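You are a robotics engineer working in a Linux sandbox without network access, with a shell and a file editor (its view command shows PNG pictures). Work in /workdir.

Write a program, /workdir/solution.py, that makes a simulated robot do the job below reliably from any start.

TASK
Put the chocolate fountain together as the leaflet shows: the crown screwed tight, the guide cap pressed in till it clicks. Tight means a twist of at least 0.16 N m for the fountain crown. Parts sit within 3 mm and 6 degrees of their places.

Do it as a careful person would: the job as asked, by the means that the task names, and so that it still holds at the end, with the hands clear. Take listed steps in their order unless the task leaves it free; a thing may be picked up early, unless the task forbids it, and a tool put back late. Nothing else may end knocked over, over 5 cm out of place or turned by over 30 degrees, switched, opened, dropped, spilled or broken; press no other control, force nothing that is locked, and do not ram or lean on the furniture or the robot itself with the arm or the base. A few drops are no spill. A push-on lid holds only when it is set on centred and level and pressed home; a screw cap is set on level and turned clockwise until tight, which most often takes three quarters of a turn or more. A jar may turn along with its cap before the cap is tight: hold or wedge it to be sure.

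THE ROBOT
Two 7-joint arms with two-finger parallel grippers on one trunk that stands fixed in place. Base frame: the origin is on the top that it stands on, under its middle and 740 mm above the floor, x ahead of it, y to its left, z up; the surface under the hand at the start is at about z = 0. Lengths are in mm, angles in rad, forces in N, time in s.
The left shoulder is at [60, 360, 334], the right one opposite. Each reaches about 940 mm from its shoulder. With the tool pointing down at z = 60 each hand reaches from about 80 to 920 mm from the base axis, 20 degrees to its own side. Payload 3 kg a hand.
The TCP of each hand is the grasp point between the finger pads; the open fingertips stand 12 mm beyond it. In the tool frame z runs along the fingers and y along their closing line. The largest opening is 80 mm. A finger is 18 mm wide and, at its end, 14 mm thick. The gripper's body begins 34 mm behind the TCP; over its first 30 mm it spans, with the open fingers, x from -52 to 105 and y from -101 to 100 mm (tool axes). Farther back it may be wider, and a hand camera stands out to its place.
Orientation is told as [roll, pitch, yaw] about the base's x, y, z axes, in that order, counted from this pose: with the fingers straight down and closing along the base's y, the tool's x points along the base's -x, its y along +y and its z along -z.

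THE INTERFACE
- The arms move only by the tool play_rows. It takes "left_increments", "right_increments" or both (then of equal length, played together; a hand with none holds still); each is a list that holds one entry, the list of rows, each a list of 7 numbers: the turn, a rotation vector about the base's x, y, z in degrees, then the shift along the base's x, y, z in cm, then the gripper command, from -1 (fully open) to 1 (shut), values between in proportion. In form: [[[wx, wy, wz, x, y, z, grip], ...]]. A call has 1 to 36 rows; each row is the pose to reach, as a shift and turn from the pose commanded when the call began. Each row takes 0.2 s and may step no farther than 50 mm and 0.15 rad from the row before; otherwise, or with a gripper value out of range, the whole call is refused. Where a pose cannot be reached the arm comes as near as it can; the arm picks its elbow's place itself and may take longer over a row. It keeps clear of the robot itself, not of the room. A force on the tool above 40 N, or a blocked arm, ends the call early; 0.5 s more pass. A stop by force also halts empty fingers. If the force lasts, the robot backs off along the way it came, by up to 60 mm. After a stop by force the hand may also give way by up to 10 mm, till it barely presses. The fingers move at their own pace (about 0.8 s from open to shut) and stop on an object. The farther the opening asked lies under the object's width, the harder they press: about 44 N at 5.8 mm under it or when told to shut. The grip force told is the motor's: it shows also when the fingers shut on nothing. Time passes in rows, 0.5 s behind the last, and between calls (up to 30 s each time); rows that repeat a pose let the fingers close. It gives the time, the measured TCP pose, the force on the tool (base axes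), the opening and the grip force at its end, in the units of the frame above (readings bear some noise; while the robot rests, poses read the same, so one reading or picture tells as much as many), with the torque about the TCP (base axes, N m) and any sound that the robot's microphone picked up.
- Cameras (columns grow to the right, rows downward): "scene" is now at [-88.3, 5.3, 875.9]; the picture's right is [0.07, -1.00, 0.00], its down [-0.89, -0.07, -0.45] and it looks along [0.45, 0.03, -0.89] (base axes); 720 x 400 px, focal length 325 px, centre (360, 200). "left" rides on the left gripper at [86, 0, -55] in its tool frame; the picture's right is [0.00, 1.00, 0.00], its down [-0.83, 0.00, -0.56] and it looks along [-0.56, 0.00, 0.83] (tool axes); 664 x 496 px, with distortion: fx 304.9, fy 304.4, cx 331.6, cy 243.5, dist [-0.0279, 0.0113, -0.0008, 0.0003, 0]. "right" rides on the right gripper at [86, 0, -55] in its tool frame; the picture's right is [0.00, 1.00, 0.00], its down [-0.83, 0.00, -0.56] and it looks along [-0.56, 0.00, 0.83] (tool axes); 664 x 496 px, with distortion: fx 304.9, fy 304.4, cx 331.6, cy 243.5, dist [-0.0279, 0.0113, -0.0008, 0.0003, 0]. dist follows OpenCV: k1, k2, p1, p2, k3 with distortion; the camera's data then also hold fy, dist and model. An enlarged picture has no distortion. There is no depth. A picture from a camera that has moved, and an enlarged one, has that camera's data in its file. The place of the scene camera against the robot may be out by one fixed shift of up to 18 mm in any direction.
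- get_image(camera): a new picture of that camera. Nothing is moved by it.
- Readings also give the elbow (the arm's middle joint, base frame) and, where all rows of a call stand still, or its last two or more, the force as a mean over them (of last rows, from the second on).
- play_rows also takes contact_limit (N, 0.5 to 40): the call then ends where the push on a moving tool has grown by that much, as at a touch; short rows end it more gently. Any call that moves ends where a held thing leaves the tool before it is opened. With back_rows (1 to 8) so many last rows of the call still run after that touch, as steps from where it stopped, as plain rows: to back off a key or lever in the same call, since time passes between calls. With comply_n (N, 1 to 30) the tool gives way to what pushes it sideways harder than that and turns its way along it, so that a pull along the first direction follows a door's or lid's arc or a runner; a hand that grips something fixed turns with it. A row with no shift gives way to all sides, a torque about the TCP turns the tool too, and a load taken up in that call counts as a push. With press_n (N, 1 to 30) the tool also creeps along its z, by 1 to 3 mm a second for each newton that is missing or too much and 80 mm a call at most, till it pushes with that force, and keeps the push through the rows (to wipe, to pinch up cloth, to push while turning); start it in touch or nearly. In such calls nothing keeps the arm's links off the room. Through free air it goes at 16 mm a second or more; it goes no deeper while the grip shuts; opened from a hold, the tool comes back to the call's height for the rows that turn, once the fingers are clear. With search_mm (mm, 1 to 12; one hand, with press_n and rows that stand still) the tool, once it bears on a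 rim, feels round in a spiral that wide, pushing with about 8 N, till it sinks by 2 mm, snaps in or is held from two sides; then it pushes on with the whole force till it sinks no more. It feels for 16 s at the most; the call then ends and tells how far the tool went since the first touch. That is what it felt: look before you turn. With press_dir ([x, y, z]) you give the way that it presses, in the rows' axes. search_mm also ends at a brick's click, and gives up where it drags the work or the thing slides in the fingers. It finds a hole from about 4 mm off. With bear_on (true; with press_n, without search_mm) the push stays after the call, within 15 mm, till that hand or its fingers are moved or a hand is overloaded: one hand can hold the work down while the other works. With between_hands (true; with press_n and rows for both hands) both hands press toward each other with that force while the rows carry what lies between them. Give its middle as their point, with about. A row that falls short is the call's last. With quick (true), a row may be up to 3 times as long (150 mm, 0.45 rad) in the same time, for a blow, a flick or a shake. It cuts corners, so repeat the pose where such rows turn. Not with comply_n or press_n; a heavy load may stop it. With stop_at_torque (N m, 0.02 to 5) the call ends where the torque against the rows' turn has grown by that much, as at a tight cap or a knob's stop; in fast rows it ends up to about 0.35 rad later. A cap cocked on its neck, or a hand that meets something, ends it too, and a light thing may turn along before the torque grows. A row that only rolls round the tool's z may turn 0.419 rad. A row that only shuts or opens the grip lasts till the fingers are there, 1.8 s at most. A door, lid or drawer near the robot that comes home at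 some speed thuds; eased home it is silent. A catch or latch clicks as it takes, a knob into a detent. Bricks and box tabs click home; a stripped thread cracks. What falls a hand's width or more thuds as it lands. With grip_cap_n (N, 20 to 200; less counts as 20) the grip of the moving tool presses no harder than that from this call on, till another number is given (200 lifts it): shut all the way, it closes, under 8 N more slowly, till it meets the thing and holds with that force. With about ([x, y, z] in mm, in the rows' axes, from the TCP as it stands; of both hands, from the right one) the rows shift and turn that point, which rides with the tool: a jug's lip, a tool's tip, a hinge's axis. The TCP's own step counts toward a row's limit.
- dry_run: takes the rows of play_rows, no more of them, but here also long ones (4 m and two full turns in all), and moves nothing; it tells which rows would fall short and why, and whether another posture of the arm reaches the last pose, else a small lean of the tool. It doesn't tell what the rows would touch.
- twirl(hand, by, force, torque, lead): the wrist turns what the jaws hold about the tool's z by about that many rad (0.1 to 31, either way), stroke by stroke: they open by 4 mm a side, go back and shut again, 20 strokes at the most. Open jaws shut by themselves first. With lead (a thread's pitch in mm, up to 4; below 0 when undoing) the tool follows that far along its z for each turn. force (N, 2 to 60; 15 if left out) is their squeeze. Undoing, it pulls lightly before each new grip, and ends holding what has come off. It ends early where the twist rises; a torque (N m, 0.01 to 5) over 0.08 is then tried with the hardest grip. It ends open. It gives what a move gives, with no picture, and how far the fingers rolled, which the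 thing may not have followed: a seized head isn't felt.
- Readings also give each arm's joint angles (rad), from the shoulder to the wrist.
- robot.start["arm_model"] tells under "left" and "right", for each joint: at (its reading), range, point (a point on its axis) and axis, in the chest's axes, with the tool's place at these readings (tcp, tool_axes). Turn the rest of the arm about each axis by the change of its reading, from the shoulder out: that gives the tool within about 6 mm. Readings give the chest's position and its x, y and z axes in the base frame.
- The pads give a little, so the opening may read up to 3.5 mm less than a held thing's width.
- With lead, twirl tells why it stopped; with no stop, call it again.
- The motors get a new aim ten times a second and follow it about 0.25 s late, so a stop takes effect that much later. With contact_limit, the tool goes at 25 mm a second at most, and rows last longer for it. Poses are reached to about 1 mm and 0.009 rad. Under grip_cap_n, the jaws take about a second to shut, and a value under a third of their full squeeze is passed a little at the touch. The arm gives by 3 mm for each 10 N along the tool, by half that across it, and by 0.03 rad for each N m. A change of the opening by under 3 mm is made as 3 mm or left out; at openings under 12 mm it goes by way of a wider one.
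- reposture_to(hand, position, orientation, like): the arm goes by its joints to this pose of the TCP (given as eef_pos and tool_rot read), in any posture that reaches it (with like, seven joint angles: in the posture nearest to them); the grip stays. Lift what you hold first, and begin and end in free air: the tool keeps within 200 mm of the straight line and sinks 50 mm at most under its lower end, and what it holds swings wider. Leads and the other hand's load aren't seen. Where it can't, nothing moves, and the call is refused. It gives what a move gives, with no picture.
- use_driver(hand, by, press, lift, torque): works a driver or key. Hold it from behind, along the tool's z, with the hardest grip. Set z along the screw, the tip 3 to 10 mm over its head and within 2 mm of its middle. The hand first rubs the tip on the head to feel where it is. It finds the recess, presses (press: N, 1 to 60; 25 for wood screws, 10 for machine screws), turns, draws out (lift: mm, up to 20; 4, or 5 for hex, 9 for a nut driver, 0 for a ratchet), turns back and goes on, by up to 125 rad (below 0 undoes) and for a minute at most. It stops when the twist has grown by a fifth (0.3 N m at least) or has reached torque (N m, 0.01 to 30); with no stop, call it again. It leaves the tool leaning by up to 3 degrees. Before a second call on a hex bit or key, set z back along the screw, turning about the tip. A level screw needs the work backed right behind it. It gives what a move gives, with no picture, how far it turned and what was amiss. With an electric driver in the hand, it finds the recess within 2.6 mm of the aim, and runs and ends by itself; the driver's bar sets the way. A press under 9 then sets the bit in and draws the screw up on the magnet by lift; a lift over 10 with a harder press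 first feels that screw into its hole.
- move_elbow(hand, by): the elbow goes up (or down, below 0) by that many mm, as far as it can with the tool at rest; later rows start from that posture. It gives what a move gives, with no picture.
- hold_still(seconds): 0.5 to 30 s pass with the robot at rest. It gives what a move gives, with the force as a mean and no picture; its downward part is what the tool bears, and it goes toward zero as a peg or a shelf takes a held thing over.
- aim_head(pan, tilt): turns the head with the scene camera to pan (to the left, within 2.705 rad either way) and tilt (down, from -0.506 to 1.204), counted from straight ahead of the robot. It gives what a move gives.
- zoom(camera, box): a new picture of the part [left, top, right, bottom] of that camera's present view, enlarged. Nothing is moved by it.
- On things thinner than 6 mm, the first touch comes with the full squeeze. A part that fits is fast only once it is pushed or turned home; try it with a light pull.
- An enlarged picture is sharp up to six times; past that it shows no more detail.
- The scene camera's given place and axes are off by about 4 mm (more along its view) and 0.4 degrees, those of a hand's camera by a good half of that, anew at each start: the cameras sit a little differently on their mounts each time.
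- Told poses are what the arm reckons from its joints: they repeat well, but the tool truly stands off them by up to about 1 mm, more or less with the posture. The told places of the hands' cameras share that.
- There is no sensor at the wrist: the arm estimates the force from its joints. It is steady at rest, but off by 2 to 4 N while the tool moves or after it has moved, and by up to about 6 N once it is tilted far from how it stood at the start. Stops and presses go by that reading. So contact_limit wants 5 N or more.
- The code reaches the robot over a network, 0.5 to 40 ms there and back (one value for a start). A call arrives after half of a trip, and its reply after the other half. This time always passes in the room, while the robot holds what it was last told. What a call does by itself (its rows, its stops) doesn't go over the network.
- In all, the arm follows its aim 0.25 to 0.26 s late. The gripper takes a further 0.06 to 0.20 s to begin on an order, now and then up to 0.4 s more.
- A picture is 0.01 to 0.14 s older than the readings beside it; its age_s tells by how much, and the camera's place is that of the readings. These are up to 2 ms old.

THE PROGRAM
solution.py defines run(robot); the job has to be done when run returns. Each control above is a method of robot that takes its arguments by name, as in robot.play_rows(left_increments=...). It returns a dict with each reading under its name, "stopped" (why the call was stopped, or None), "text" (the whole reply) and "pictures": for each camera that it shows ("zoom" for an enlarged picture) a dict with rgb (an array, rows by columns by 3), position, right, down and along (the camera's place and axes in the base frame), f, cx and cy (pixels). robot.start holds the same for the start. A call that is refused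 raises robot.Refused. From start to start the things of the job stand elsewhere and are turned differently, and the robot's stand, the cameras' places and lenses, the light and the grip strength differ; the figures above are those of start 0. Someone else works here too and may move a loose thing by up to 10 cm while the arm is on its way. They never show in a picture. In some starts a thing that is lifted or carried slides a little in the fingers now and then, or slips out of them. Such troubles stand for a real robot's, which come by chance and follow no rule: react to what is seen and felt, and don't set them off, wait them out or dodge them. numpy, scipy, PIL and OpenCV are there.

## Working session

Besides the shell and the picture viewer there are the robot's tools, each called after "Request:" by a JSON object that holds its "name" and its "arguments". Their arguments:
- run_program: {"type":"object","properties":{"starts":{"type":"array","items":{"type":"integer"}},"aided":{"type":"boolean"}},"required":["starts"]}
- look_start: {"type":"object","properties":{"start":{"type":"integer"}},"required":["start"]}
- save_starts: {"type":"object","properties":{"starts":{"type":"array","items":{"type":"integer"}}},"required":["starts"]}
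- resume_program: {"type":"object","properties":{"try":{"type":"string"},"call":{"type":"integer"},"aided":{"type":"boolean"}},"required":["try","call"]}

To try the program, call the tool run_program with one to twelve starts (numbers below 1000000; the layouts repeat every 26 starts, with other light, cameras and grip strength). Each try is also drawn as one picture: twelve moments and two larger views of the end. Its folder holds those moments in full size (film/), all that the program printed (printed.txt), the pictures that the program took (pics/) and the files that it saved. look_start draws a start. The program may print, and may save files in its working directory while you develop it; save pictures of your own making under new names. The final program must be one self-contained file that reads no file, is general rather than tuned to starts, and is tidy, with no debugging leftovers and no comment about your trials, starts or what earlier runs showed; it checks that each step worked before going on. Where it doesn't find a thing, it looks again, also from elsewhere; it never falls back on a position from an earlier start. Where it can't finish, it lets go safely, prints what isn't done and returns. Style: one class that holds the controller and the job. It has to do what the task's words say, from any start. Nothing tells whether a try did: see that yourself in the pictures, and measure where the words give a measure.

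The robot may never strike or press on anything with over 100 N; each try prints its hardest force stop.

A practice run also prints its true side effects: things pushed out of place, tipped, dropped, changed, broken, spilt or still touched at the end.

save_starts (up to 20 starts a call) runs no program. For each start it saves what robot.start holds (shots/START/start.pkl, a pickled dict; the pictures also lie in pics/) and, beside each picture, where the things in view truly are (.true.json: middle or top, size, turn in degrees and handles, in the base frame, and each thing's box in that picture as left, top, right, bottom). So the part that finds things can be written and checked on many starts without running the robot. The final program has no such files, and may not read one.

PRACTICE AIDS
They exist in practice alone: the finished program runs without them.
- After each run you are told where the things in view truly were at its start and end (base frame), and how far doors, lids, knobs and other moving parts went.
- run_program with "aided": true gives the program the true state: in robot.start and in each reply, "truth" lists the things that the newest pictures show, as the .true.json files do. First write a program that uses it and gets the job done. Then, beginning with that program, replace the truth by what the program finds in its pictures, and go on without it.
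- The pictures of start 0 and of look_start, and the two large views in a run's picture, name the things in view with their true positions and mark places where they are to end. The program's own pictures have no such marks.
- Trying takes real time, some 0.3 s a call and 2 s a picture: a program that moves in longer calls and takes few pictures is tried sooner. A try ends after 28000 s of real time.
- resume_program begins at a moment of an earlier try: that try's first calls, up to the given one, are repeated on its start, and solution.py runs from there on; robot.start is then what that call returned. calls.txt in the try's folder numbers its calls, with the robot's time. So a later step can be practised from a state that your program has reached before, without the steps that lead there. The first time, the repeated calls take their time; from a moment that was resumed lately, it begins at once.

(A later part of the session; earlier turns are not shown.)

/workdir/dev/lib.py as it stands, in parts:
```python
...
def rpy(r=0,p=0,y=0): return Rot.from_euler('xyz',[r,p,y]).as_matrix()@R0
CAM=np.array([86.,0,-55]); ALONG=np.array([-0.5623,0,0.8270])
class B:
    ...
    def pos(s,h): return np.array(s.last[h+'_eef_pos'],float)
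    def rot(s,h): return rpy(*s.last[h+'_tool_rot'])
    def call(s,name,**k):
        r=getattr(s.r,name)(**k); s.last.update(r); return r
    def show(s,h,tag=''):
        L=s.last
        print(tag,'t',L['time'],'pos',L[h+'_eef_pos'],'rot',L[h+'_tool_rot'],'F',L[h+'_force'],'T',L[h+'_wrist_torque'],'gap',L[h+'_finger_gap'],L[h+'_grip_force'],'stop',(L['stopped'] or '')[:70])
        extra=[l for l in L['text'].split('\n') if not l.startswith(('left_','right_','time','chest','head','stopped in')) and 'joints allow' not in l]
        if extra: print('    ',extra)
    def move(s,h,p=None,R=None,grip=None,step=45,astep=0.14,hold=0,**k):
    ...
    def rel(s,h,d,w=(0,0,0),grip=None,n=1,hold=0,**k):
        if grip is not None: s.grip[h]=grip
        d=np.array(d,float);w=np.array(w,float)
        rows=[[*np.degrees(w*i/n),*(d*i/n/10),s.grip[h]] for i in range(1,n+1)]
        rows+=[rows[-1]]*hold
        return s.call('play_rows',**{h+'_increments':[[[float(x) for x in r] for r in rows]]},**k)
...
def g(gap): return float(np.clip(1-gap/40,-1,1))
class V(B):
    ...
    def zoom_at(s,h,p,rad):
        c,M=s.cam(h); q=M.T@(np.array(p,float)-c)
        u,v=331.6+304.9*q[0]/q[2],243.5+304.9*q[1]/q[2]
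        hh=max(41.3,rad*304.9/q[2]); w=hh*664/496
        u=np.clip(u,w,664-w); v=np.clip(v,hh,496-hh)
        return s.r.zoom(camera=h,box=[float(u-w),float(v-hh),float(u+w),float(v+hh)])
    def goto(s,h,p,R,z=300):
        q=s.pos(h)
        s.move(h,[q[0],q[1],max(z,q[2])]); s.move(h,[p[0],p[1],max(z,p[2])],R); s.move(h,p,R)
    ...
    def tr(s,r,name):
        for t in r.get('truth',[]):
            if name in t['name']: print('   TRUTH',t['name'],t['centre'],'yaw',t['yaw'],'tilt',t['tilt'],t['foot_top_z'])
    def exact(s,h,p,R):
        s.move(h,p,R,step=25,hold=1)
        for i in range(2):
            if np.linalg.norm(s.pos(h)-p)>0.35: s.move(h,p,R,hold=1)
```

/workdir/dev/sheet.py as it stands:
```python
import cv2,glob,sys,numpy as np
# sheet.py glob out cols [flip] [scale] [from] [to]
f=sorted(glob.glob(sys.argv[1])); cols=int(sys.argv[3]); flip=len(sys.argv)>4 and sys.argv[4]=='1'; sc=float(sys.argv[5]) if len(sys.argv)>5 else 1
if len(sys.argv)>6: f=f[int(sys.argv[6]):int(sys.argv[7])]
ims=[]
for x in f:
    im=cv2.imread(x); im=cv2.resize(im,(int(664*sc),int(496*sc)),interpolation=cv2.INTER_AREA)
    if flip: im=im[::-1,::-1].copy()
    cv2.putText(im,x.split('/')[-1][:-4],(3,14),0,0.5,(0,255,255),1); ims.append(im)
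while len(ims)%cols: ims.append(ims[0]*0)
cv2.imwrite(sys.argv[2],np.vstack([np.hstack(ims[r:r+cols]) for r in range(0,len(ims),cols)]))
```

View /workdir/runs/010_start20/film.png

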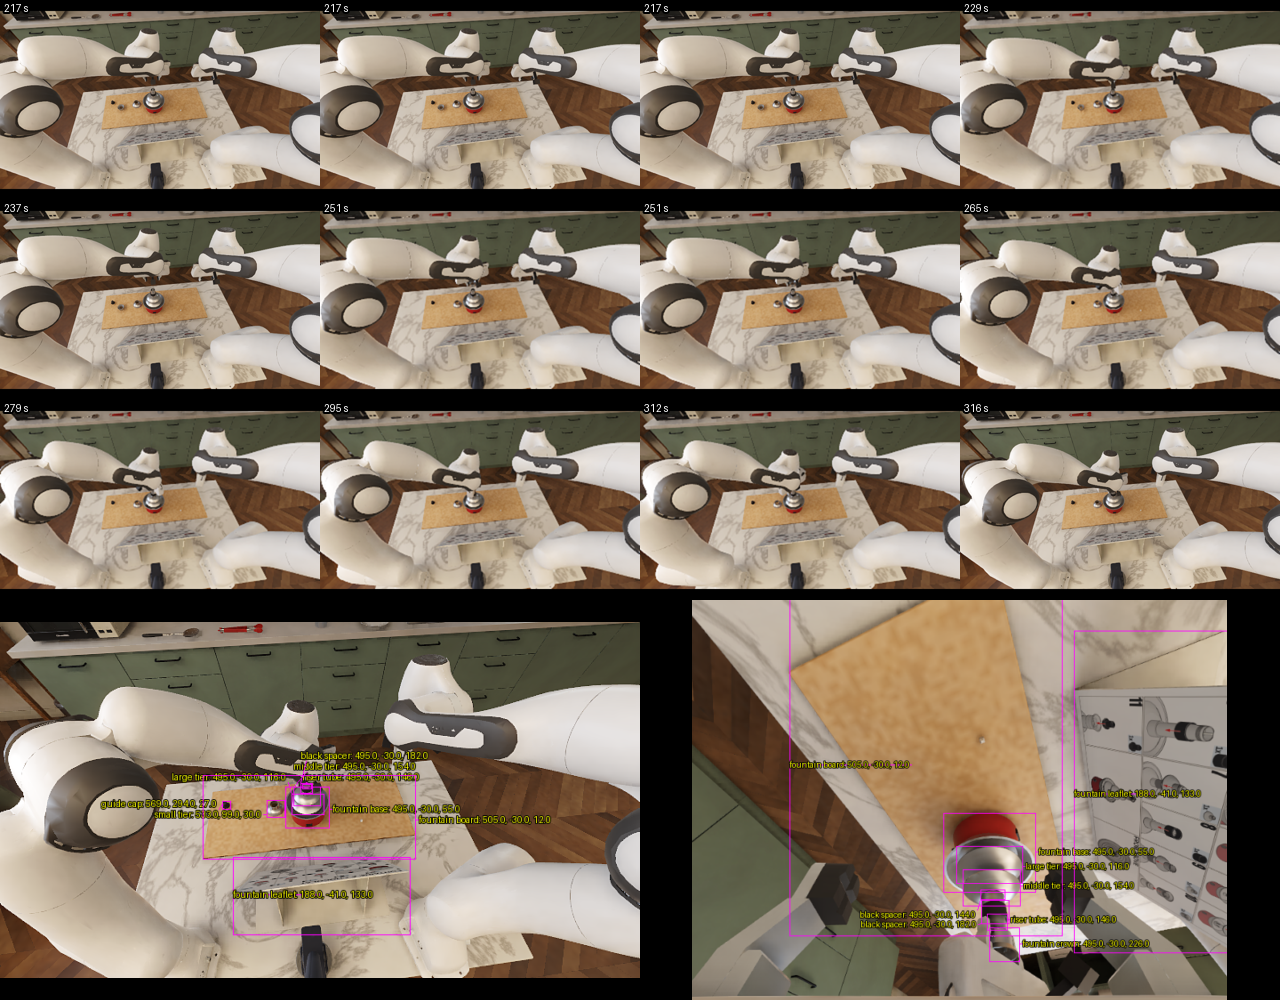

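```bash
cd /workdir
cat > dev/e7.py <<'E'
def run(robot):
    b=V(robot)
    def inspect(h,name,p,z,yaw,gap,dz,rad):
        o='left' if h=='right' else 'right'; sg=1 if h=='left' else -1
        b.move(o,[520,-sg*260,380],rpy(sg*1.4,0,0))
        b.grip[h]=g(gap); R=rpy(0,0,yaw)
        b.goto(h,[*p,z+40],R,z=330); b.exact(h,[*p,z],R); b.rel(h,[0,0,0],grip=1); b.show(h,name)
        b.move(h,[*p,330]); R2=rpy(-sg*1.3,0,0)
        b.move(h,np.array([520,0,400])-R2[:,2]*dz,R2); b.show(h)
        c=b.pos(h)+b.rot(h)[:,2]*dz
        Ro=rpy(sg*1.5,0,0)
        for dd in ([0,-sg*150,-40],[-90,-sg*130,-40]):
            b.move(o,c+np.array(dd)-Ro@CAM,Ro); b.show(o); b.zoom_at(o,c,rad)
        b.move(o,[520,-sg*260,380])
        b.move(h,[*p,330],R); b.move(h,[*p,z+20],R); b.exact(h,[*p,z+.5],R); b.rel(h,[0,0,0],grip=g(gap)); b.move(h,[*p,330])
    inspect('left','S',[606,160],45,0,60,25,42)
    inspect('left','crown',[509,225],36,0,70,20,28)
    inspect('left','cap',[569,294],36,0,40,20,20)
    inspect('right','coup',[608,-60],27,0,40,14,18)
    inspect('right','tube',[640,-257],140,0,50,128,28)
    inspect('right','aug',[435,-230],113,0,50,101,18)
E
cat dev/lib.py dev/e7.py > solution.py
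```

```text
(no output)
```

Request:
{"name": "run_program", "arguments": {"starts": [20]}}

```text
start 20: the program ran to its end; ended at 183 s after 130 calls; force stops 0; side effects: none; picture: runs/011_start20/film.png
truly, at the start (base frame, mm): fountain base middle [495.0, -30.0, 55.0], turned 90.0 degrees; drive coupling middle [608.0, -60.0, 25.0], turned -34.0 degrees; white auger middle [435.0, -230.0, 77.0], turned 90.0 degrees; riser tube middle [640.0, -257.0, 86.0], turned -138.0 degrees; large tier middle [443.0, 336.0, 30.0], turned -96.0 degrees; black spacer middle [481.0, -391.0, 22.0], turned 150.0 degrees; middle tier middle [430.0, 135.0, 30.0], turned 90.0 degrees; black spacer middle [595.0, -330.0, 22.0], turned -158.0 degrees; small tier middle [606.0, 160.0, 30.0], turned 9.0 degrees; fountain crown middle [509.0, 225.0, 25.0], turned 176.0 degrees; guide cap middle [569.0, 294.0, 27.0], turned -1.0 degrees; fountain board middle [505.0, -30.0, 12.0], turned 90.0 degrees; fountain leaflet middle [188.0, -41.0, 133.0], turned 91.0 degrees
truly, at the end (base frame, mm): fountain base middle [495.0, -30.0, 55.0], turned 90.0 degrees; drive coupling middle [609.0, -60.0, 25.0], turned -34.0 degrees; white auger middle [436.0, -229.0, 77.0], turned 90.0 degrees; riser tube middle [627.0, -217.0, 86.0], turned -131.0 degrees; large tier middle [443.0, 336.0, 30.0], turned -96.0 degrees; black spacer middle [481.0, -391.0, 22.0], turned 150.0 degrees; middle tier middle [430.0, 135.0, 30.0], turned 90.0 degrees; black spacer middle [595.0, -330.0, 22.0], turned -158.0 degrees; small tier middle [606.0, 159.0, 30.0], turned 11.0 degrees; fountain crown middle [509.0, 226.0, 25.0], turned 176.0 degrees; guide cap middle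 [569.0, 294.0, 27.0], turned -1.0 degrees; fountain board middle [505.0, -30.0, 12.0], turned 90.0 degrees; fountain leaflet middle [188.0, -41.0, 133.0], turned 91.0 degrees
0.5, -0.5, 1.0] T [-0.41, 0.45, 0.22] gap 79.9 0.0 stop 
crown t 40.8 pos [509.1, 224.4, 35.6] rot [-0.003, 0.003, 0.0] F [0.5, 1.9, 0.7] T [-0.08, -0.12, 0.08] gap 48.6 28.5 stop 
 t 45.2 pos [520.4, 18.9, 405.5] rot [-1.302, -0.002, 0.002] F [0.1, 1.7, 0.0] T [0.15, 0.04, -0.32] gap 48.6 28.9 stop 
 t 46.8 pos [606.3, -95.0, 356.4] rot [1.503, 0.0, 0.005] F [-1.4, -0.5, -1.2] T [-0.31, 0.3, 0.01] gap 79.9 0.0 stop 
 t 47.9 pos [516.8, -75.7, 356.2] rot [1.497, 0.0, -0.004] F [1.2, -0.3, -0.4] T [-0.24, 0.39, 0.34] gap 79.9 0.1 stop 
cap t 70.1 pos [569.1, 294.3, 36.6] rot [-0.007, -0.007, 0.004] F [0.0, 0.8, -0.3] T [-0.01, -0.14, 0.04] gap 17.0 29.4 stop 
 t 75.3 pos [520.0, 18.6, 404.7] rot [-1.3, -0.002, -0.002] F [-0.5, 2.5, 0.9] T [0.21, -0.03, -0.29] gap 17.0 28.2 stop 
 t 76.8 pos [605.8, -94.9, 354.8] rot [1.497, 0.003, -0.002] F [0.2, -1.0, -0.9] T [-0.32, 0.57, 0.24] gap 79.9 0.0 stop 
 t 78.0 pos [515.6, -76.1, 355.4] rot [1.501, 0.002, 0.0] F [0.5, 0.2, -0.1] T [-0.44, 0.37, 0.33] gap 79.9 0.2 stop 
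coup t 102.8 pos [607.4, -60.2, 27.6] rot [0.002, 0.0, -0.005] F [-0.1, 1.6, 0.0] T [-0.04, 0.0, 0.01] gap 20.8 29.0 stop 
 t 108.0 pos [519.9, -13.1, 403.7] rot [1.293, -0.007, -0.002] F [0.3, -0.3, -1.2] T [-0.27, 0.32, 0.19] gap 20.8 29.2 stop 
 t 109.6 pos [605.3, 95.6, 355.9] rot [-1.499, 0.005, 0.004] F [-0.1, 2.2, 1.6] T [0.29, -0.07, -0.26] gap 40.0 0.1 stop 
 t 111.5 pos [517.2, 75.5, 355.7] rot [-1.501, -0.002, -0.002] F [1.6, 1.2, 1.8] T [0.39, 0.01, -0.3] gap 40.0 0.0 stop 
tube t 135.8 pos [640.1, -256.8, 140.0] rot [0.0, 0.002, 0.002] F [0.5, 1.3, 0.1] T [0.02, 0.04, 0.02] gap 29.4 28.8 stop 
 t 140.1 pos [520.1, -123.0, 434.0] rot [1.302, 0.002, -0.003] F [0.0, 0.7, -3.1] T [-0.08, 0.39, 0.14] gap 29.2 29.2 stop 
 t 142.3 pos [607.0, 96.2, 357.3] rot [-1.496, 0.005, 0.003] F [0.7, 1.1, 0.6] T [0.18, 0.06, -0.27] gap 40.0 0.0 stop 
 t 143.5 pos [515.9, 75.3, 355.2] rot [-1.506, -0.002, 0.007] F [1.8, 1.1, 1.1] T [0.37, -0.01, -0.45] gap 40.0 0.1 stop 
aug t 163.4 pos [435.0, -230.2, 113.0] rot [-0.002, 0.0, 0.0] F [-0.1, 1.4, 0.7] T [0.02, -0.06, 0.1] gap 21.9 28.6 stop 
 t 167.4 pos [520.4, -96.5, 427.4] rot [1.302, -0.002, -0.003] F [-0.8, 0.2, -1.6] T [-0.16, 0.31, 0.13] gap 21.9 28.5 stop 
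 t 169.7 pos [606.4, 97.3, 356.3] rot [-1.498, -0.002, -0.002] F [1.1, 2.0, 1.6] T [0.36, -0.13, -0.35] gap 40.0 0.0 stop 
 t 171.6 pos [517.4, 74.9, 356.9] rot [-1.499, -0.002, 0.002] F [1.4, 2.3, 0.7] T [0.27, 0.03, -0.29] gap 40.0 0.0 stop
```

```bash
cd /workdir; python3 dev/sheet.py 'runs/011_start20/pics/*zoom.png' tmp/a.png 4 0 0.7
```

```text
(no output)
```

View /workdir/tmp/a.png

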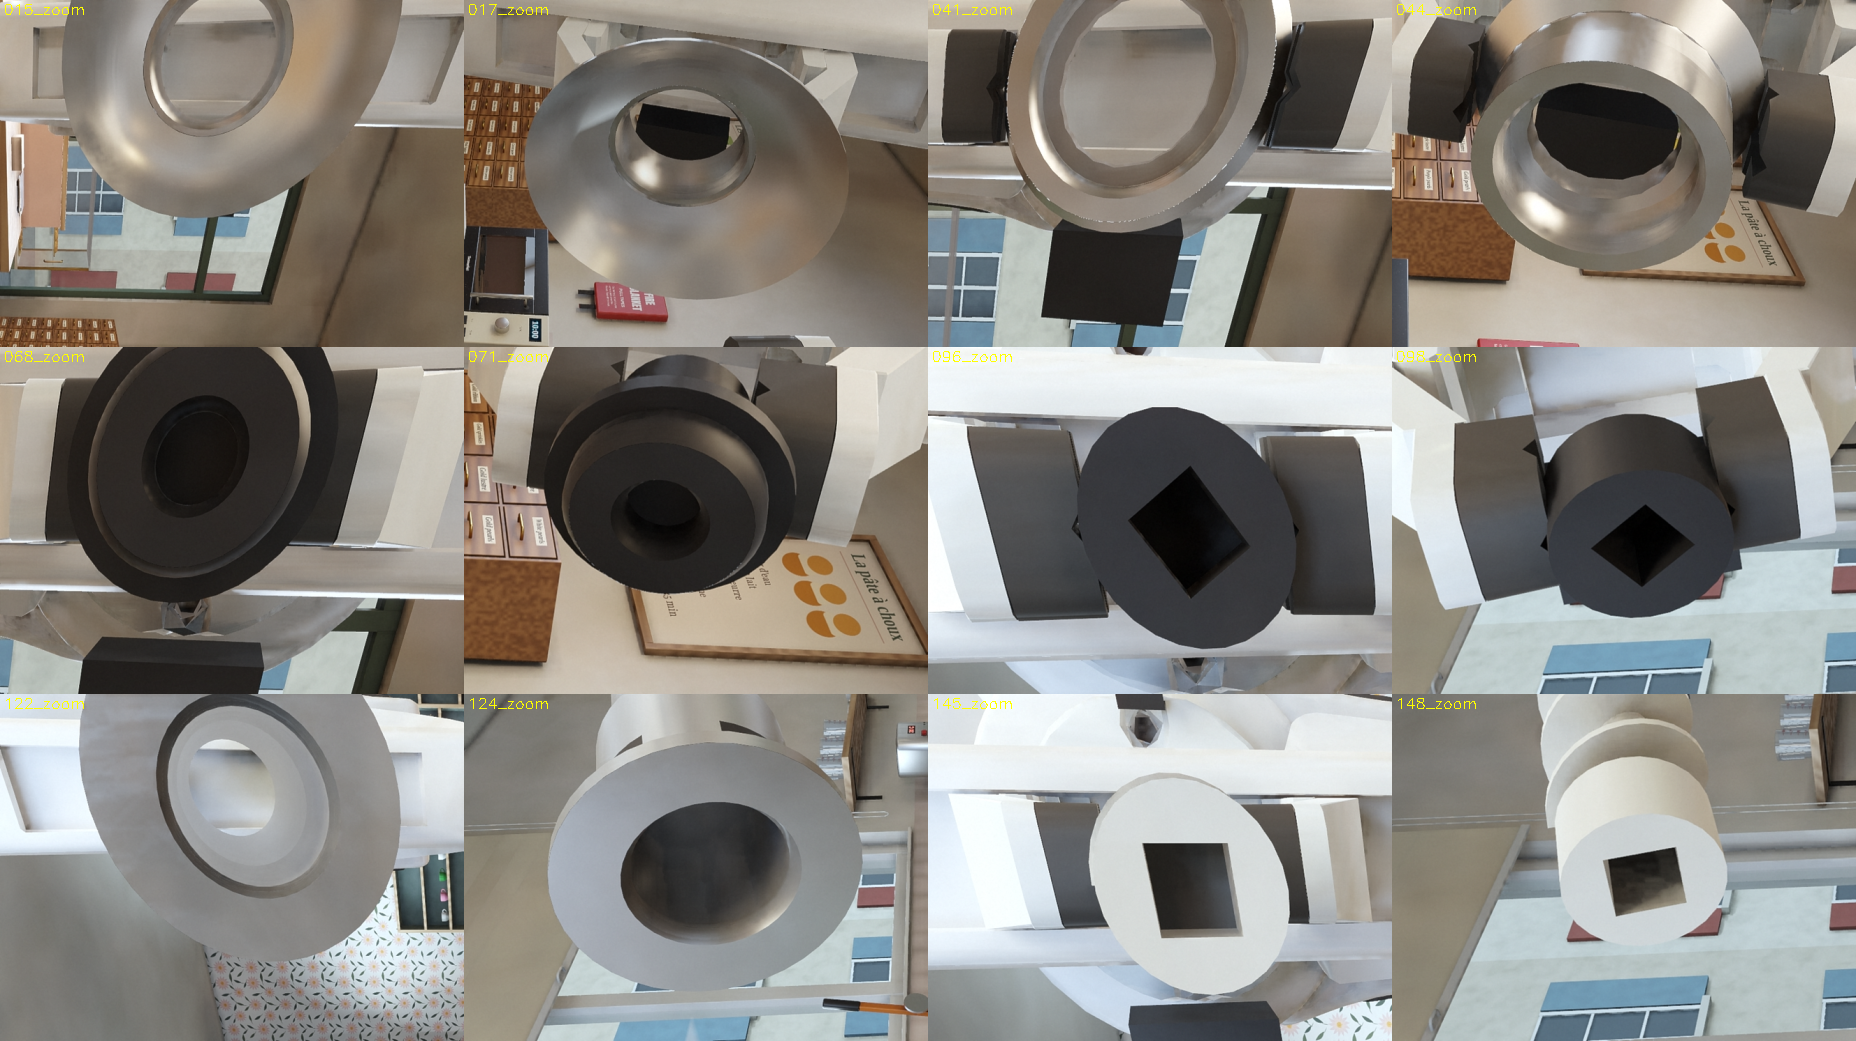

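```bash
cd /workdir
cat > dev/aid.py <<'E'
class A(V):
    def things(s):
        out={}
        for c in ('scene','left','right'):
            for t in s.r.get_image(camera=c)['truth']: out[(t['name'],tuple(t['centre']))]=t
        return list(out.values())
    def find(s,name,low=True):
        T=s.things(); s.T=T
        return [t for t in T if name in t['name'] and (t['foot_top_z'][0]<20 or not low)][0]
    def yaw_for(s,t,z,cands):
        best=None
        for y in cands:
            R=rpy(0,0,y); pts=np.array([[x,yy,0] for x in(-32,0,32) for yy in np.linspace(-100,100,9)]+[[105,0,0],[70,0,0]])@R.T+[*t['centre'][:2],0]
            c=min([np.linalg.norm(pts[:,:2]-o['centre'][:2],axis=1).min()-o['size'][0]/2 for o in s.T if o is not t and o['size'][0]<200 and o['foot_top_z'][1]>z+30]+[25])-3*abs(y)
            if best is None or c>best[0]: best=(c,y)
        return best[1]
    def pick(s,h,name,dz,gap,cands=np.linspace(-1,1,9)):
        o='left' if h=='right' else 'right'
        s.move(o,[*s.pos(o)[:2],max(330,s.pos(o)[2])]); s.move(o,[450,350 if o=='left' else -350,330],rpy())
        t=s.find(name); z=12+dz; y=s.yaw_for(t,z,cands); R=rpy(0,0,y); p=t['centre'][:2]
        s.grip[h]=g(gap); s.goto(h,[*p,z+50],R,z=300)
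        t2=[u for u in s.r.get_image(camera=h)['truth'] if name in u['name'] and np.hypot(*np.subtract(u['centre'][:2],p))<3]
        if not t2: print('MOVED',name); s.move(h,[*p,300]); return s.pick(h,name,dz,gap,cands)
        s.exact(h,[*p,z],R); s.rel(h,[0,0,0],grip=1); s.show(h,name); return t,y
    def stack(s):
        T=s.r.get_image(camera='scene')['truth']
        print('      ',sorted([(t['centre'][2],t['name'][-9:],t['yaw'],t['tilt']) for t in T if t['centre'][2]>50 and t['size'][0]<200]))
E
cat > dev/e8.py <<'E'
def run(robot):
    b=A(robot); d=np.radians
    base=b.find('base'); c=np.array(base['centre'][:2])
    def put(h,R,z0,z1,gap):
        b.goto(h,[*c,z0+15],R,z=max(z0+15,260)); b.exact(h,[*c,z0],R)
        b.move(h,[*c,z1],step=4,contact_limit=7); b.show(h,'down')
    def free(h,gap=60):
        b.rel(h,[0,0,0],grip=g(gap),hold=2); b.rel(h,[0,0,80],n=3); b.stack()
    h='right'
    t=b.find('coup'); y0=d((t['yaw']+45)%90-45)
    b.pick(h,'coup',15,40,[y0,y0+np.pi/2]); put(h,rpy(),118,90,40); free(h,40)
    b.pick(h,'aug',101,50,[0]); put(h,rpy(),216,190,40); free(h,50)
    b.pick(h,'tube',128,50); put(h,rpy(),360,220,40); b.move(h,[*c,190],step=4,contact_limit=7); free(h,50)
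    for h,name,dz in [('left','large',38),('right','spacer',22),('left','middle',36),('right','spacer',20),('left','small',33)]:
        b.pick(h,name,dz,60); put(h,rpy(),234+dz,190,60)
        if name=='small':
            b.stack()
            for k in range(3):
                b.rel(h,[0,0,0],w=[0,0,-0.2],n=6,press_n=8); b.show(h,'twist'); b.stack()
            b.rel(h,[0,0,3])
        free(h)
E
cat dev/lib.py dev/aid.py dev/e8.py > solution.py
```

```text
(no output)
```

Request:
{"name": "run_program", "arguments": {"starts": [4], "aided": true}}

```text
start 4: the program ran to its end; ended at 218 s after 197 calls; force stops 0; side effects: none; picture: runs/012_start4/film.png
truly, at the start (base frame, mm): fountain base middle [495.0, -30.0, 55.0], turned 90.0 degrees; drive coupling middle [555.0, -165.0, 25.0], turned 90.0 degrees; white auger middle [435.0, -230.0, 77.0], turned 90.0 degrees; riser tube middle [465.0, -390.0, 86.0], turned 175.0 degrees; large tier middle [424.0, 319.0, 30.0], turned -103.0 degrees; black spacer middle [629.0, -183.0, 22.0], turned -45.0 degrees; middle tier middle [430.0, 135.0, 30.0], turned 90.0 degrees; black spacer middle [388.0, -192.0, 22.0], turned -84.0 degrees; small tier middle [589.0, 156.0, 30.0], turned 93.0 degrees; fountain crown middle [560.0, 235.0, 25.0], turned 90.0 degrees; guide cap middle [547.0, 334.0, 27.0], turned 98.0 degrees; fountain board middle [505.0, -30.0, 12.0], turned 90.0 degrees; fountain leaflet middle [221.0, -65.0, 133.0], turned 90.0 degrees
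truly, at the end (base frame, mm): fountain base middle [495.0, -30.0, 55.0], turned 90.0 degrees; riser tube middle [495.0, -31.0, 146.0], turned 174.0 degrees; large tier middle [495.0, -30.0, 116.0], turned -105.0 degrees; middle tier middle [495.0, -31.0, 157.0], turned 112.0 degrees; small tier middle [495.0, -30.0, 195.0], turned 58.0 degrees; fountain crown middle [560.0, 235.0, 25.0], turned 90.0 degrees; guide cap middle [547.0, 334.0, 27.0], turned 98.0 degrees; fountain board middle [505.0, -30.0, 12.0], turned 90.0 degrees; fountain leaflet middle [221.0, -65.0, 133.0], turned 90.0 degrees
0), (116.0, 'arge tier', -103.0, 0), (144.0, 'ck spacer', -45.0, 0), (146.0, 'iser tube', 175.0, 0)]
middle t 143.6 pos [430.8, 135.1, 48.2] rot [-0.002, 0.007, -0.499] F [0.8, -0.2, 0.5] T [-0.11, 0.19, 0.15] gap 35.3 36.0 stop 
down t 156.0 pos [495.4, -30.4, 193.7] rot [0.0, -0.002, 0.0] F [1.0, 0.3, -0.7] T [-0.07, 0.22, 0.06] gap 35.3 35.6 stop stopped in row 21 (left hand): the force on the tool changed by as muc
       [(55.0, 'tain base', 90.0, 0), (116.0, 'arge tier', -103.0, 0), (144.0, 'ck spacer', -45.0, 0), (146.0, 'iser tube', 176.0, 0), (157.0, 'ddle tier', 119.0, 1)]
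spacer t 171.2 pos [387.6, -192.0, 31.7] rot [-0.003, 0.0, 0.249] F [1.2, -0.4, -0.2] T [-0.01, -0.02, -0.08] gap 36.7 36.2 stop 
down t 182.2 pos [495.4, -29.4, 193.7] rot [-0.005, -0.004, -0.002] F [0.4, -0.7, -1.4] T [0.11, -0.07, 0.07] gap 36.7 35.7 stop stopped in row 17 (right hand): the force on the tool changed by as mu
       [(55.0, 'tain base', 90.0, 0), (116.0, 'arge tier', -103.0, 0), (146.0, 'iser tube', 176.0, 0), (157.0, 'ddle tier', 119.0, 0), (184.0, 'ck spacer', -98.0, 0)]
small t 197.8 pos [589.7, 156.3, 44.7] rot [-0.005, 0.002, -0.002] F [0.3, 0.1, -0.6] T [-0.13, 0.07, 0.17] gap 35.3 36.0 stop 
down t 208.4 pos [496.0, -30.2, 211.9] rot [0.002, -0.003, 0.002] F [0.9, -0.6, 0.7] T [0.08, 0.07, 0.14] gap 35.3 35.9 stop stopped in row 17 (left hand): the force on the tool changed by as muc
       [(55.0, 'tain base', 90.0, 0), (116.0, 'arge tier', -103.0, 0), (157.0, 'ddle tier', 119.0, 1), (197.0, 'mall tier', 93.0, 0)]
twist t 210.2 pos [495.8, -30.7, 209.5] rot [-0.003, -0.002, -0.201] F [0.4, 0.1, 4.3] T [-0.02, -0.03, 0.21] gap 35.3 36.1 stop 
       [(55.0, 'tain base', 90.0, 0), (116.0, 'arge tier', -103.0, 0), (157.0, 'ddle tier', 118.0, 1), (195.0, 'mall tier', 81.0, 0)]
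twist t 211.9 pos [495.5, -30.7, 209.4] rot [-0.003, -0.005, -0.405] F [2.5, -1.7, 6.8] T [0.04, 0.24, 0.18] gap 35.3 35.9 stop 
       [(55.0, 'tain base', 90.0, 0), (116.0, 'arge tier', -105.0, 0), (157.0, 'ddle tier', 114.0, 1), (195.0, 'mall tier', 70.0, 1)]
twist t 213.6 pos [495.9, -30.5, 209.4] rot [-0.004, -0.002, -0.606] F [0.1, 0.0, 8.7] T [0.01, 0.07, 0.21] gap 35.3 35.9 stop 
       [(55.0, 'tain base', 90.0, 0), (116.0, 'arge tier', -105.0, 0), (156.0, 'ddle tier', 112.0, 0), (194.0, 'mall tier', 58.0, 0)]
       [(55.0, 'tain base', 90.0, 0), (116.0, 'arge tier', -105.0, 0), (146.0, 'iser tube', 174.0, 0), (157.0, 'ddle tier', 112.0, 1), (195.0, 'mall tier', 58.0, 1)]
```

```bash
cd /workdir
cat > dev/e9.py <<'E'
def run(robot):
    b=A(robot); d=np.radians; c=np.array([495,-30.4]); h='left'
    b.goto('right',[520,-270,200],rpy(0,0,1.5)@Rot.from_euler('y',0.45).as_matrix(),z=300); b.show('right')
    def st():
        T=robot.get_image(camera='right')['truth']
        print('      ',sorted([(t['centre'][2],t['name'][-9:],t['yaw'],t['tilt']) for t in T if t['centre'][2]>100 and t['size'][0]<200]))
    b.stack=st; st()
    b.zoom_at('right',[495,-30,180],50)
    b.grip[h]=g(60); b.exact(h,[*c,209.5],rpy()); b.rel(h,[0,0,0],grip=1); b.show(h)
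    for F in (12,20,30):
        b.rel(h,[0,0,0],hold=8,press_n=F); b.show(h,'press'); st()
    b.zoom_at('right',[495,-30,180],50)
    b.rel(h,[0,0,0],hold=8,press_n=10)
    for k in range(4):
        b.rel(h,[0,0,0],w=[0,0,-0.3],n=6,press_n=10); b.show(h,'twist'); st()
    b.zoom_at('right',[495,-30,180],50)
E
cat dev/lib.py dev/aid.py dev/e9.py > solution.py
```

```text
(no output)
```

Request:
{"name": "resume_program", "arguments": {"try": "runs/012_start4", "call": 197, "aided": true}}

```text
start 4: the program ran to its end; ended at 244 s after 24 calls; force stops 0; side effects: fountain tier small is still touched; picture: runs/013_start4/film.png
truly, at the start (base frame, mm): fountain base middle [495.0, -30.0, 55.0], turned 90.0 degrees; drive coupling middle [555.0, -165.0, 25.0], turned 90.0 degrees; white auger middle [435.0, -230.0, 77.0], turned 90.0 degrees; riser tube middle [465.0, -390.0, 86.0], turned 175.0 degrees; large tier middle [424.0, 319.0, 30.0], turned -103.0 degrees; black spacer middle [629.0, -183.0, 22.0], turned -45.0 degrees; middle tier middle [430.0, 135.0, 30.0], turned 90.0 degrees; black spacer middle [388.0, -192.0, 22.0], turned -84.0 degrees; small tier middle [589.0, 156.0, 30.0], turned 93.0 degrees; fountain crown middle [560.0, 235.0, 25.0], turned 90.0 degrees; guide cap middle [547.0, 334.0, 27.0], turned 98.0 degrees; fountain board middle [505.0, -30.0, 12.0], turned 90.0 degrees; fountain leaflet middle [221.0, -65.0, 133.0], turned 90.0 degrees
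truly, at the end (base frame, mm): fountain base middle [495.0, -30.0, 55.0], turned 90.0 degrees; large tier middle [495.0, -30.0, 116.0], turned -107.0 degrees; middle tier middle [495.0, -31.0, 154.0], turned 98.0 degrees; small tier middle [495.0, -31.0, 192.0], turned -11.0 degrees; fountain crown middle [560.0, 235.0, 25.0], turned 90.0 degrees; guide cap middle [547.0, 334.0, 27.0], turned 98.0 degrees; fountain board middle [505.0, -30.0, 12.0], turned 90.0 degrees; fountain leaflet middle [221.0, -65.0, 133.0], turned 90.0 degrees
 t 223.9 pos [519.3, -270.1, 200.3] rot [0.0, 0.445, 1.498] F [1.0, -0.9, -0.1] T [0.01, -0.03, -0.04] gap 79.7 0.2 stop 
       [(116.0, 'arge tier', -105.0, 0), (146.0, 'iser tube', 174.0, 0), (157.0, 'ddle tier', 112.0, 1), (195.0, 'mall tier', 58.0, 1)]
 t 227.3 pos [494.8, -30.2, 209.7] rot [0.002, 0.005, 0.0] F [0.5, -0.3, 0.0] T [-0.12, 0.13, 0.24] gap 35.3 35.6 stop 
press t 229.6 pos [495.1, -30.9, 209.5] rot [0.002, -0.002, 0.0] F [-0.7, 1.5, 13.0] T [-0.06, 0.13, 0.22] gap 35.3 36.3 stop 
       [(116.0, 'arge tier', -105.0, 0), (146.0, 'iser tube', 174.0, 0), (156.0, 'ddle tier', 112.0, 0), (194.0, 'mall tier', 58.0, 0)]
press t 232.0 pos [495.9, -31.5, 208.1] rot [0.0, -0.003, 0.0] F [-2.5, 3.0, 19.7] T [-0.05, 0.13, 0.2] gap 35.3 35.9 stop 
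       [(116.0, 'arge tier', -105.0, 0), (146.0, 'iser tube', 174.0, 0), (156.0, 'ddle tier', 112.0, 1), (194.0, 'mall tier', 58.0, 0)]
press t 234.3 pos [496.2, -31.7, 206.6] rot [0.002, -0.007, -0.001] F [-3.4, 3.7, 28.6] T [0.12, 0.14, 0.18] gap 35.3 35.7 stop 
       [(116.0, 'arge tier', -105.0, 0), (146.0, 'iser tube', 174.0, 0), (156.0, 'ddle tier', 111.0, 1), (194.0, 'mall tier', 57.0, 0)]
twist t 238.4 pos [495.5, -31.2, 204.7] rot [0.002, 0.0, -0.296] F [0.0, 2.5, 10.3] T [0.05, 0.2, 0.28] gap 35.3 35.8 stop 
       [(116.0, 'arge tier', -105.0, 0), (146.0, 'iser tube', 174.0, 0), (154.0, 'ddle tier', 104.0, 0), (192.0, 'mall tier', 40.0, 0)]
twist t 240.2 pos [495.8, -31.5, 204.8] rot [0.002, -0.002, -0.597] F [0.8, -0.1, 9.5] T [-0.05, 0.29, 0.31] gap 35.3 35.7 stop 
       [(116.0, 'arge tier', -105.0, 0), (146.0, 'iser tube', 174.0, 0), (154.0, 'ddle tier', 103.0, 0), (192.0, 'mall tier', 23.0, 0)]
twist t 241.9 pos [495.8, -31.1, 204.8] rot [0.002, 0.0, -0.892] F [-0.6, 0.5, 11.3] T [-0.06, 0.18, 0.22] gap 35.3 36.1 stop 
       [(116.0, 'arge tier', -106.0, 0), (146.0, 'iser tube', 173.0, 0), (154.0, 'ddle tier', 101.0, 0), (192.0, 'mall tier', 6.0, 0)]
twist t 243.6 pos [495.5, -31.4, 204.8] rot [0.002, -0.002, -1.199] F [0.2, -0.6, 11.7] T [-0.04, 0.27, 0.28] gap 35.3 36.0 stop 
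       [(116.0, 'arge tier', -107.0, 0), (146.0, 'iser tube', 173.0, 0), (154.0, 'ddle tier', 98.0, 0), (192.0, 'mall tier', -11.0, 0)]
```

```bash
cd /workdir
cat > dev/e10.py <<'E'
def run(robot):
    b=A(robot); d=np.radians; c=np.array([495,-30.4]); h='left'
    def st():
        T=robot.get_image(camera='right')['truth']
        print('      ',sorted([(t['centre'][2],t['name'][-5:],t['yaw']) for t in T if t['centre'][2]>50 and t['size'][0]<200]))
    b.rel(h,[0,0,3]); b.rel(h,[0,0,0],grip=g(70)); b.rel(h,[0,0,80],n=3); st()
    t=[t for t in robot.get_image(camera='scene')['truth'] if 'crown' in t['name']][0]; p=t['centre'][:2]
    R=rpy(0,0,0.3)
    b.goto(h,[*p,80],R,z=300); b.exact(h,[*p,36],R); b.rel(h,[0,0,0],grip=1); b.show(h,'gripped')
    b.goto(h,[*c,290],R,z=290); b.exact(h,[*c,258],R)
    b.move(h,[*c,225],step=3,contact_limit=6); b.show(h,'down'); st()
    b.rel(h,[0,0,0],w=[0,0,-1.5],n=15,press_n=5); b.show(h,'turn'); st()
    b.zoom_at('right',[495,-30,220],30)
    b.rel(h,[0,0,2]);b.rel(h,[0,0,0],grip=g(62)); b.exact(h,[*c,225],R); b.rel(h,[0,0,0],grip=1); b.show(h,'regrip'); st()
    b.zoom_at('right',[495,-30,220],30)
    for k in range(7):
        r=b.call('twirl',hand=h,by=3.0,force=15,torque=0.25,lead=2); b.show(h,'twirl'); st()
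    b.zoom_at('right',[495,-30,220],30)
E
cat dev/lib.py dev/aid.py dev/e10.py > solution.py
```

```text
(no output)
```

Request:
{"name": "resume_program", "arguments": {"try": "runs/013_start4", "call": 221, "aided": true}}

```text
start 4: the program ran to its end; ended at 417 s after 43 calls; force stops 0; side effects: none; picture: runs/014_start4/film.png
truly, at the start (base frame, mm): fountain base middle [495.0, -30.0, 55.0], turned 90.0 degrees; drive coupling middle [555.0, -165.0, 25.0], turned 90.0 degrees; white auger middle [435.0, -230.0, 77.0], turned 90.0 degrees; riser tube middle [465.0, -390.0, 86.0], turned 175.0 degrees; large tier middle [424.0, 319.0, 30.0], turned -103.0 degrees; black spacer middle [629.0, -183.0, 22.0], turned -45.0 degrees; middle tier middle [430.0, 135.0, 30.0], turned 90.0 degrees; black spacer middle [388.0, -192.0, 22.0], turned -84.0 degrees; small tier middle [589.0, 156.0, 30.0], turned 93.0 degrees; fountain crown middle [560.0, 235.0, 25.0], turned 90.0 degrees; guide cap middle [547.0, 334.0, 27.0], turned 98.0 degrees; fountain board middle [505.0, -30.0, 12.0], turned 90.0 degrees; fountain leaflet middle [221.0, -65.0, 133.0], turned 90.0 degrees
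truly, at the end (base frame, mm): fountain base middle [495.0, -30.0, 55.0], turned 90.0 degrees; white auger middle [496.0, -30.0, 163.0], turned 90.0 degrees; riser tube middle [494.0, -30.0, 146.0], turned 4.0 degrees; large tier middle [494.0, -30.0, 116.0], turned 88.0 degrees; middle tier middle [494.0, -30.0, 154.0], turned -66.0 degrees; black spacer middle [494.0, -30.0, 182.0], turned 7.0 degrees; small tier middle [494.0, -30.0, 192.0], turned -175.0 degrees; fountain crown middle [494.0, -30.0, 228.0], turned -122.0 degrees; guide cap middle [547.0, 334.0, 27.0], turned 98.0 degrees; fountain board middle [505.0, -30.0, 12.0], turned 90.0 degrees; fountain leaflet middle [221.0, -65.0, 133.0], turned 90.0 degrees
    ['fingers rolled: 3.002', 'strokes: 2']
       [(55.0, ' base', 90.0), (116.0, ' tier', 96.0), (146.0, ' tube', 15.0), (154.0, ' tier', -59.0), (163.0, 'auger', 90.0), (182.0, 'pacer', 14.0), (192.0, ' tier', -168.0), (229.0, 'crown', -168.0)]
twirl t 301.4 pos [495.4, -29.7, 223.9] rot [0.002, -0.007, 2.674] F [1.7, -1.0, -0.5] T [0.06, 0.25, 0.28] gap 59.9 0.0 stop 
     ['fingers rolled: 3.002', 'strokes: 3']
       [(55.0, ' base', 90.0), (116.0, ' tier', -36.0), (146.0, ' tube', -117.0), (154.0, ' tier', 170.0), (163.0, 'auger', 90.0), (182.0, 'pacer', -117.0), (192.0, ' tier', 61.0), (229.0, 'crown', 20.0)]
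twirl t 318.4 pos [495.7, -29.1, 223.8] rot [0.0, -0.003, 1.763] F [1.5, -1.1, -0.7] T [0.02, 0.31, 0.24] gap 59.9 0.0 stop 
     ['fingers rolled: 3.002', 'strokes: 2']
       [(55.0, ' base', 90.0), (116.0, ' tier', -162.0), (146.0, ' tube', 116.0), (154.0, ' tier', 43.0), (163.0, 'auger', 90.0), (182.0, 'pacer', 116.0), (192.0, ' tier', -66.0), (229.0, 'crown', -152.0)]
twirl t 343.2 pos [494.6, -29.8, 223.7] rot [-0.005, 0.0, 1.902] F [0.1, 0.2, 0.2] T [-0.15, 0.23, 0.08] gap 59.8 0.0 stop 
     ['fingers rolled: 3.002', 'strokes: 3']
       [(55.0, ' base', 90.0), (116.0, ' tier', 95.0), (146.0, ' tube', 12.0), (154.0, ' tier', -60.0), (163.0, 'auger', 90.0), (182.0, 'pacer', 13.0), (192.0, ' tier', -169.0), (228.0, 'crown', 35.0)]
twirl t 368.1 pos [494.2, -29.5, 222.9] rot [-0.011, 0.007, 2.038] F [1.7, -0.7, -0.8] T [0.01, 0.32, 0.2] gap 58.9 0.1 stop 
     ['fingers rolled: 3.002', 'strokes: 3']
       [(55.0, ' base', 90.0), (116.0, ' tier', -41.0), (146.0, ' tube', -124.0), (154.0, ' tier', 165.0), (163.0, 'auger', 90.0), (182.0, 'pacer', -122.0), (192.0, ' tier', 56.0), (228.0, 'crown', -137.0)]
twirl t 393.1 pos [493.4, -28.6, 221.7] rot [-0.005, 0.014, 2.175] F [1.0, -0.8, -1.3] T [0.02, 0.18, 0.28] gap 58.9 0.1 stop 
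     ['fingers rolled: 3.002', 'strokes: 3']
       [(55.0, ' base', 90.0), (116.0, ' tier', -149.0), (146.0, ' tube', 127.0), (154.0, ' tier', 56.0), (163.0, 'auger', 90.0), (182.0, 'pacer', 129.0), (192.0, ' tier', -53.0), (228.0, 'crown', 51.0)]
twirl t 417.3 pos [493.3, -28.7, 221.4] rot [-0.003, 0.019, 2.309] F [0.4, -0.1, -1.5] T [0.02, 0.18, 0.11] gap 58.9 0.1 stop 
     ['fingers rolled: 3.002', 'strokes: 3']
       [(55.0, ' base', 90.0), (116.0, ' tier', 88.0), (146.0, ' tube', 4.0), (154.0, ' tier', -66.0), (163.0, 'auger', 90.0), (182.0, 'pacer', 7.0), (192.0, ' tier', -175.0), (228.0, 'crown', -122.0)]
```

```bash
cd /workdir; head -9 runs/014_start4/printed.txt | cut -c1-200; python3 dev/sheet.py 'runs/014_start4/pics/*zoom.png' tmp/a.png 3 1 0.9; grep -n "twirl\|zoom" runs/014_start4/calls.txt | tail -11 | tr '\n' ';'
```

```text
       [(55.0, ' base', 90.0), (116.0, ' tier', -107.0), (146.0, ' tube', 173.0), (154.0, ' tier', 98.0), (163.0, 'auger', 90.0), (182.0, 'pacer', 171.0), (192.0, ' tier', -11.0)]
gripped t 254.8 pos [559.9, 235.0, 35.9] rot [0.002, 0.004, 0.302] F [0.8, -0.6, -1.2] T [0.01, 0.17, 0.1] gap 47.3 36.4 stop 
down t 265.1 pos [495.3, -30.5, 240.9] rot [0.002, 0.0, 0.302] F [1.3, -1.7, 0.6] T [0.29, 0.23, 0.22] gap 47.3 36.4 stop stopped in row 8 (left hand): the force on the tool changed by as much
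       [(55.0, ' base', 90.0), (116.0, ' tier', -107.0), (146.0, ' tube', 173.0), (154.0, ' tier', 98.0), (163.0, 'auger', 90.0), (182.0, 'pacer', 171.0), (192.0, ' tier', -11.0), (230.0, 'crown', 90.
turn t 268.6 pos [495.2, -30.8, 240.5] rot [0.007, -0.005, -1.197] F [1.1, 0.2, 2.5] T [0.04, 0.04, 0.19] gap 47.3 35.9 stop 
       [(55.0, ' base', 90.0), (116.0, ' tier', -109.0), (146.0, ' tube', 172.0), (154.0, ' tier', 97.0), (163.0, 'auger', 90.0), (182.0, 'pacer', 169.0), (192.0, ' tier', -13.0), (229.0, 'crown', 4.0
regrip t 275.8 pos [495.2, -30.5, 224.8] rot [-0.002, 0.0, 0.298] F [1.0, -1.0, -0.4] T [0.01, 0.13, 0.14] gap 38.9 35.5 stop 
       [(55.0, ' base', 90.0), (116.0, ' tier', -109.0), (146.0, ' tube', 172.0), (154.0, ' tier', 97.0), (163.0, 'auger', 90.0), (182.0, 'pacer', 169.0), (192.0, ' tier', -12.0), (229.0, 'crown', 4.0
twirl t 283.8 pos [495.5, -29.7, 224.2] rot [0.0, -0.002, -2.701] F [1.4, -0.1, -1.0] T [-0.1, 0.26, 0.23] gap 59.9 0.0 stop 
221:221 243.7 s zoom;242:242 268.7 s zoom;249:249 275.8 s zoom;250:250 283.8 s twirl;252:252 301.4 s twirl;254:254 318.4 s twirl;256:256 343.2 s twirl;258:258 368.1 s twirl;260:260 393.1 s twirl;262:262 417.3 s twirl;264:264 417.3 s zoom;
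```

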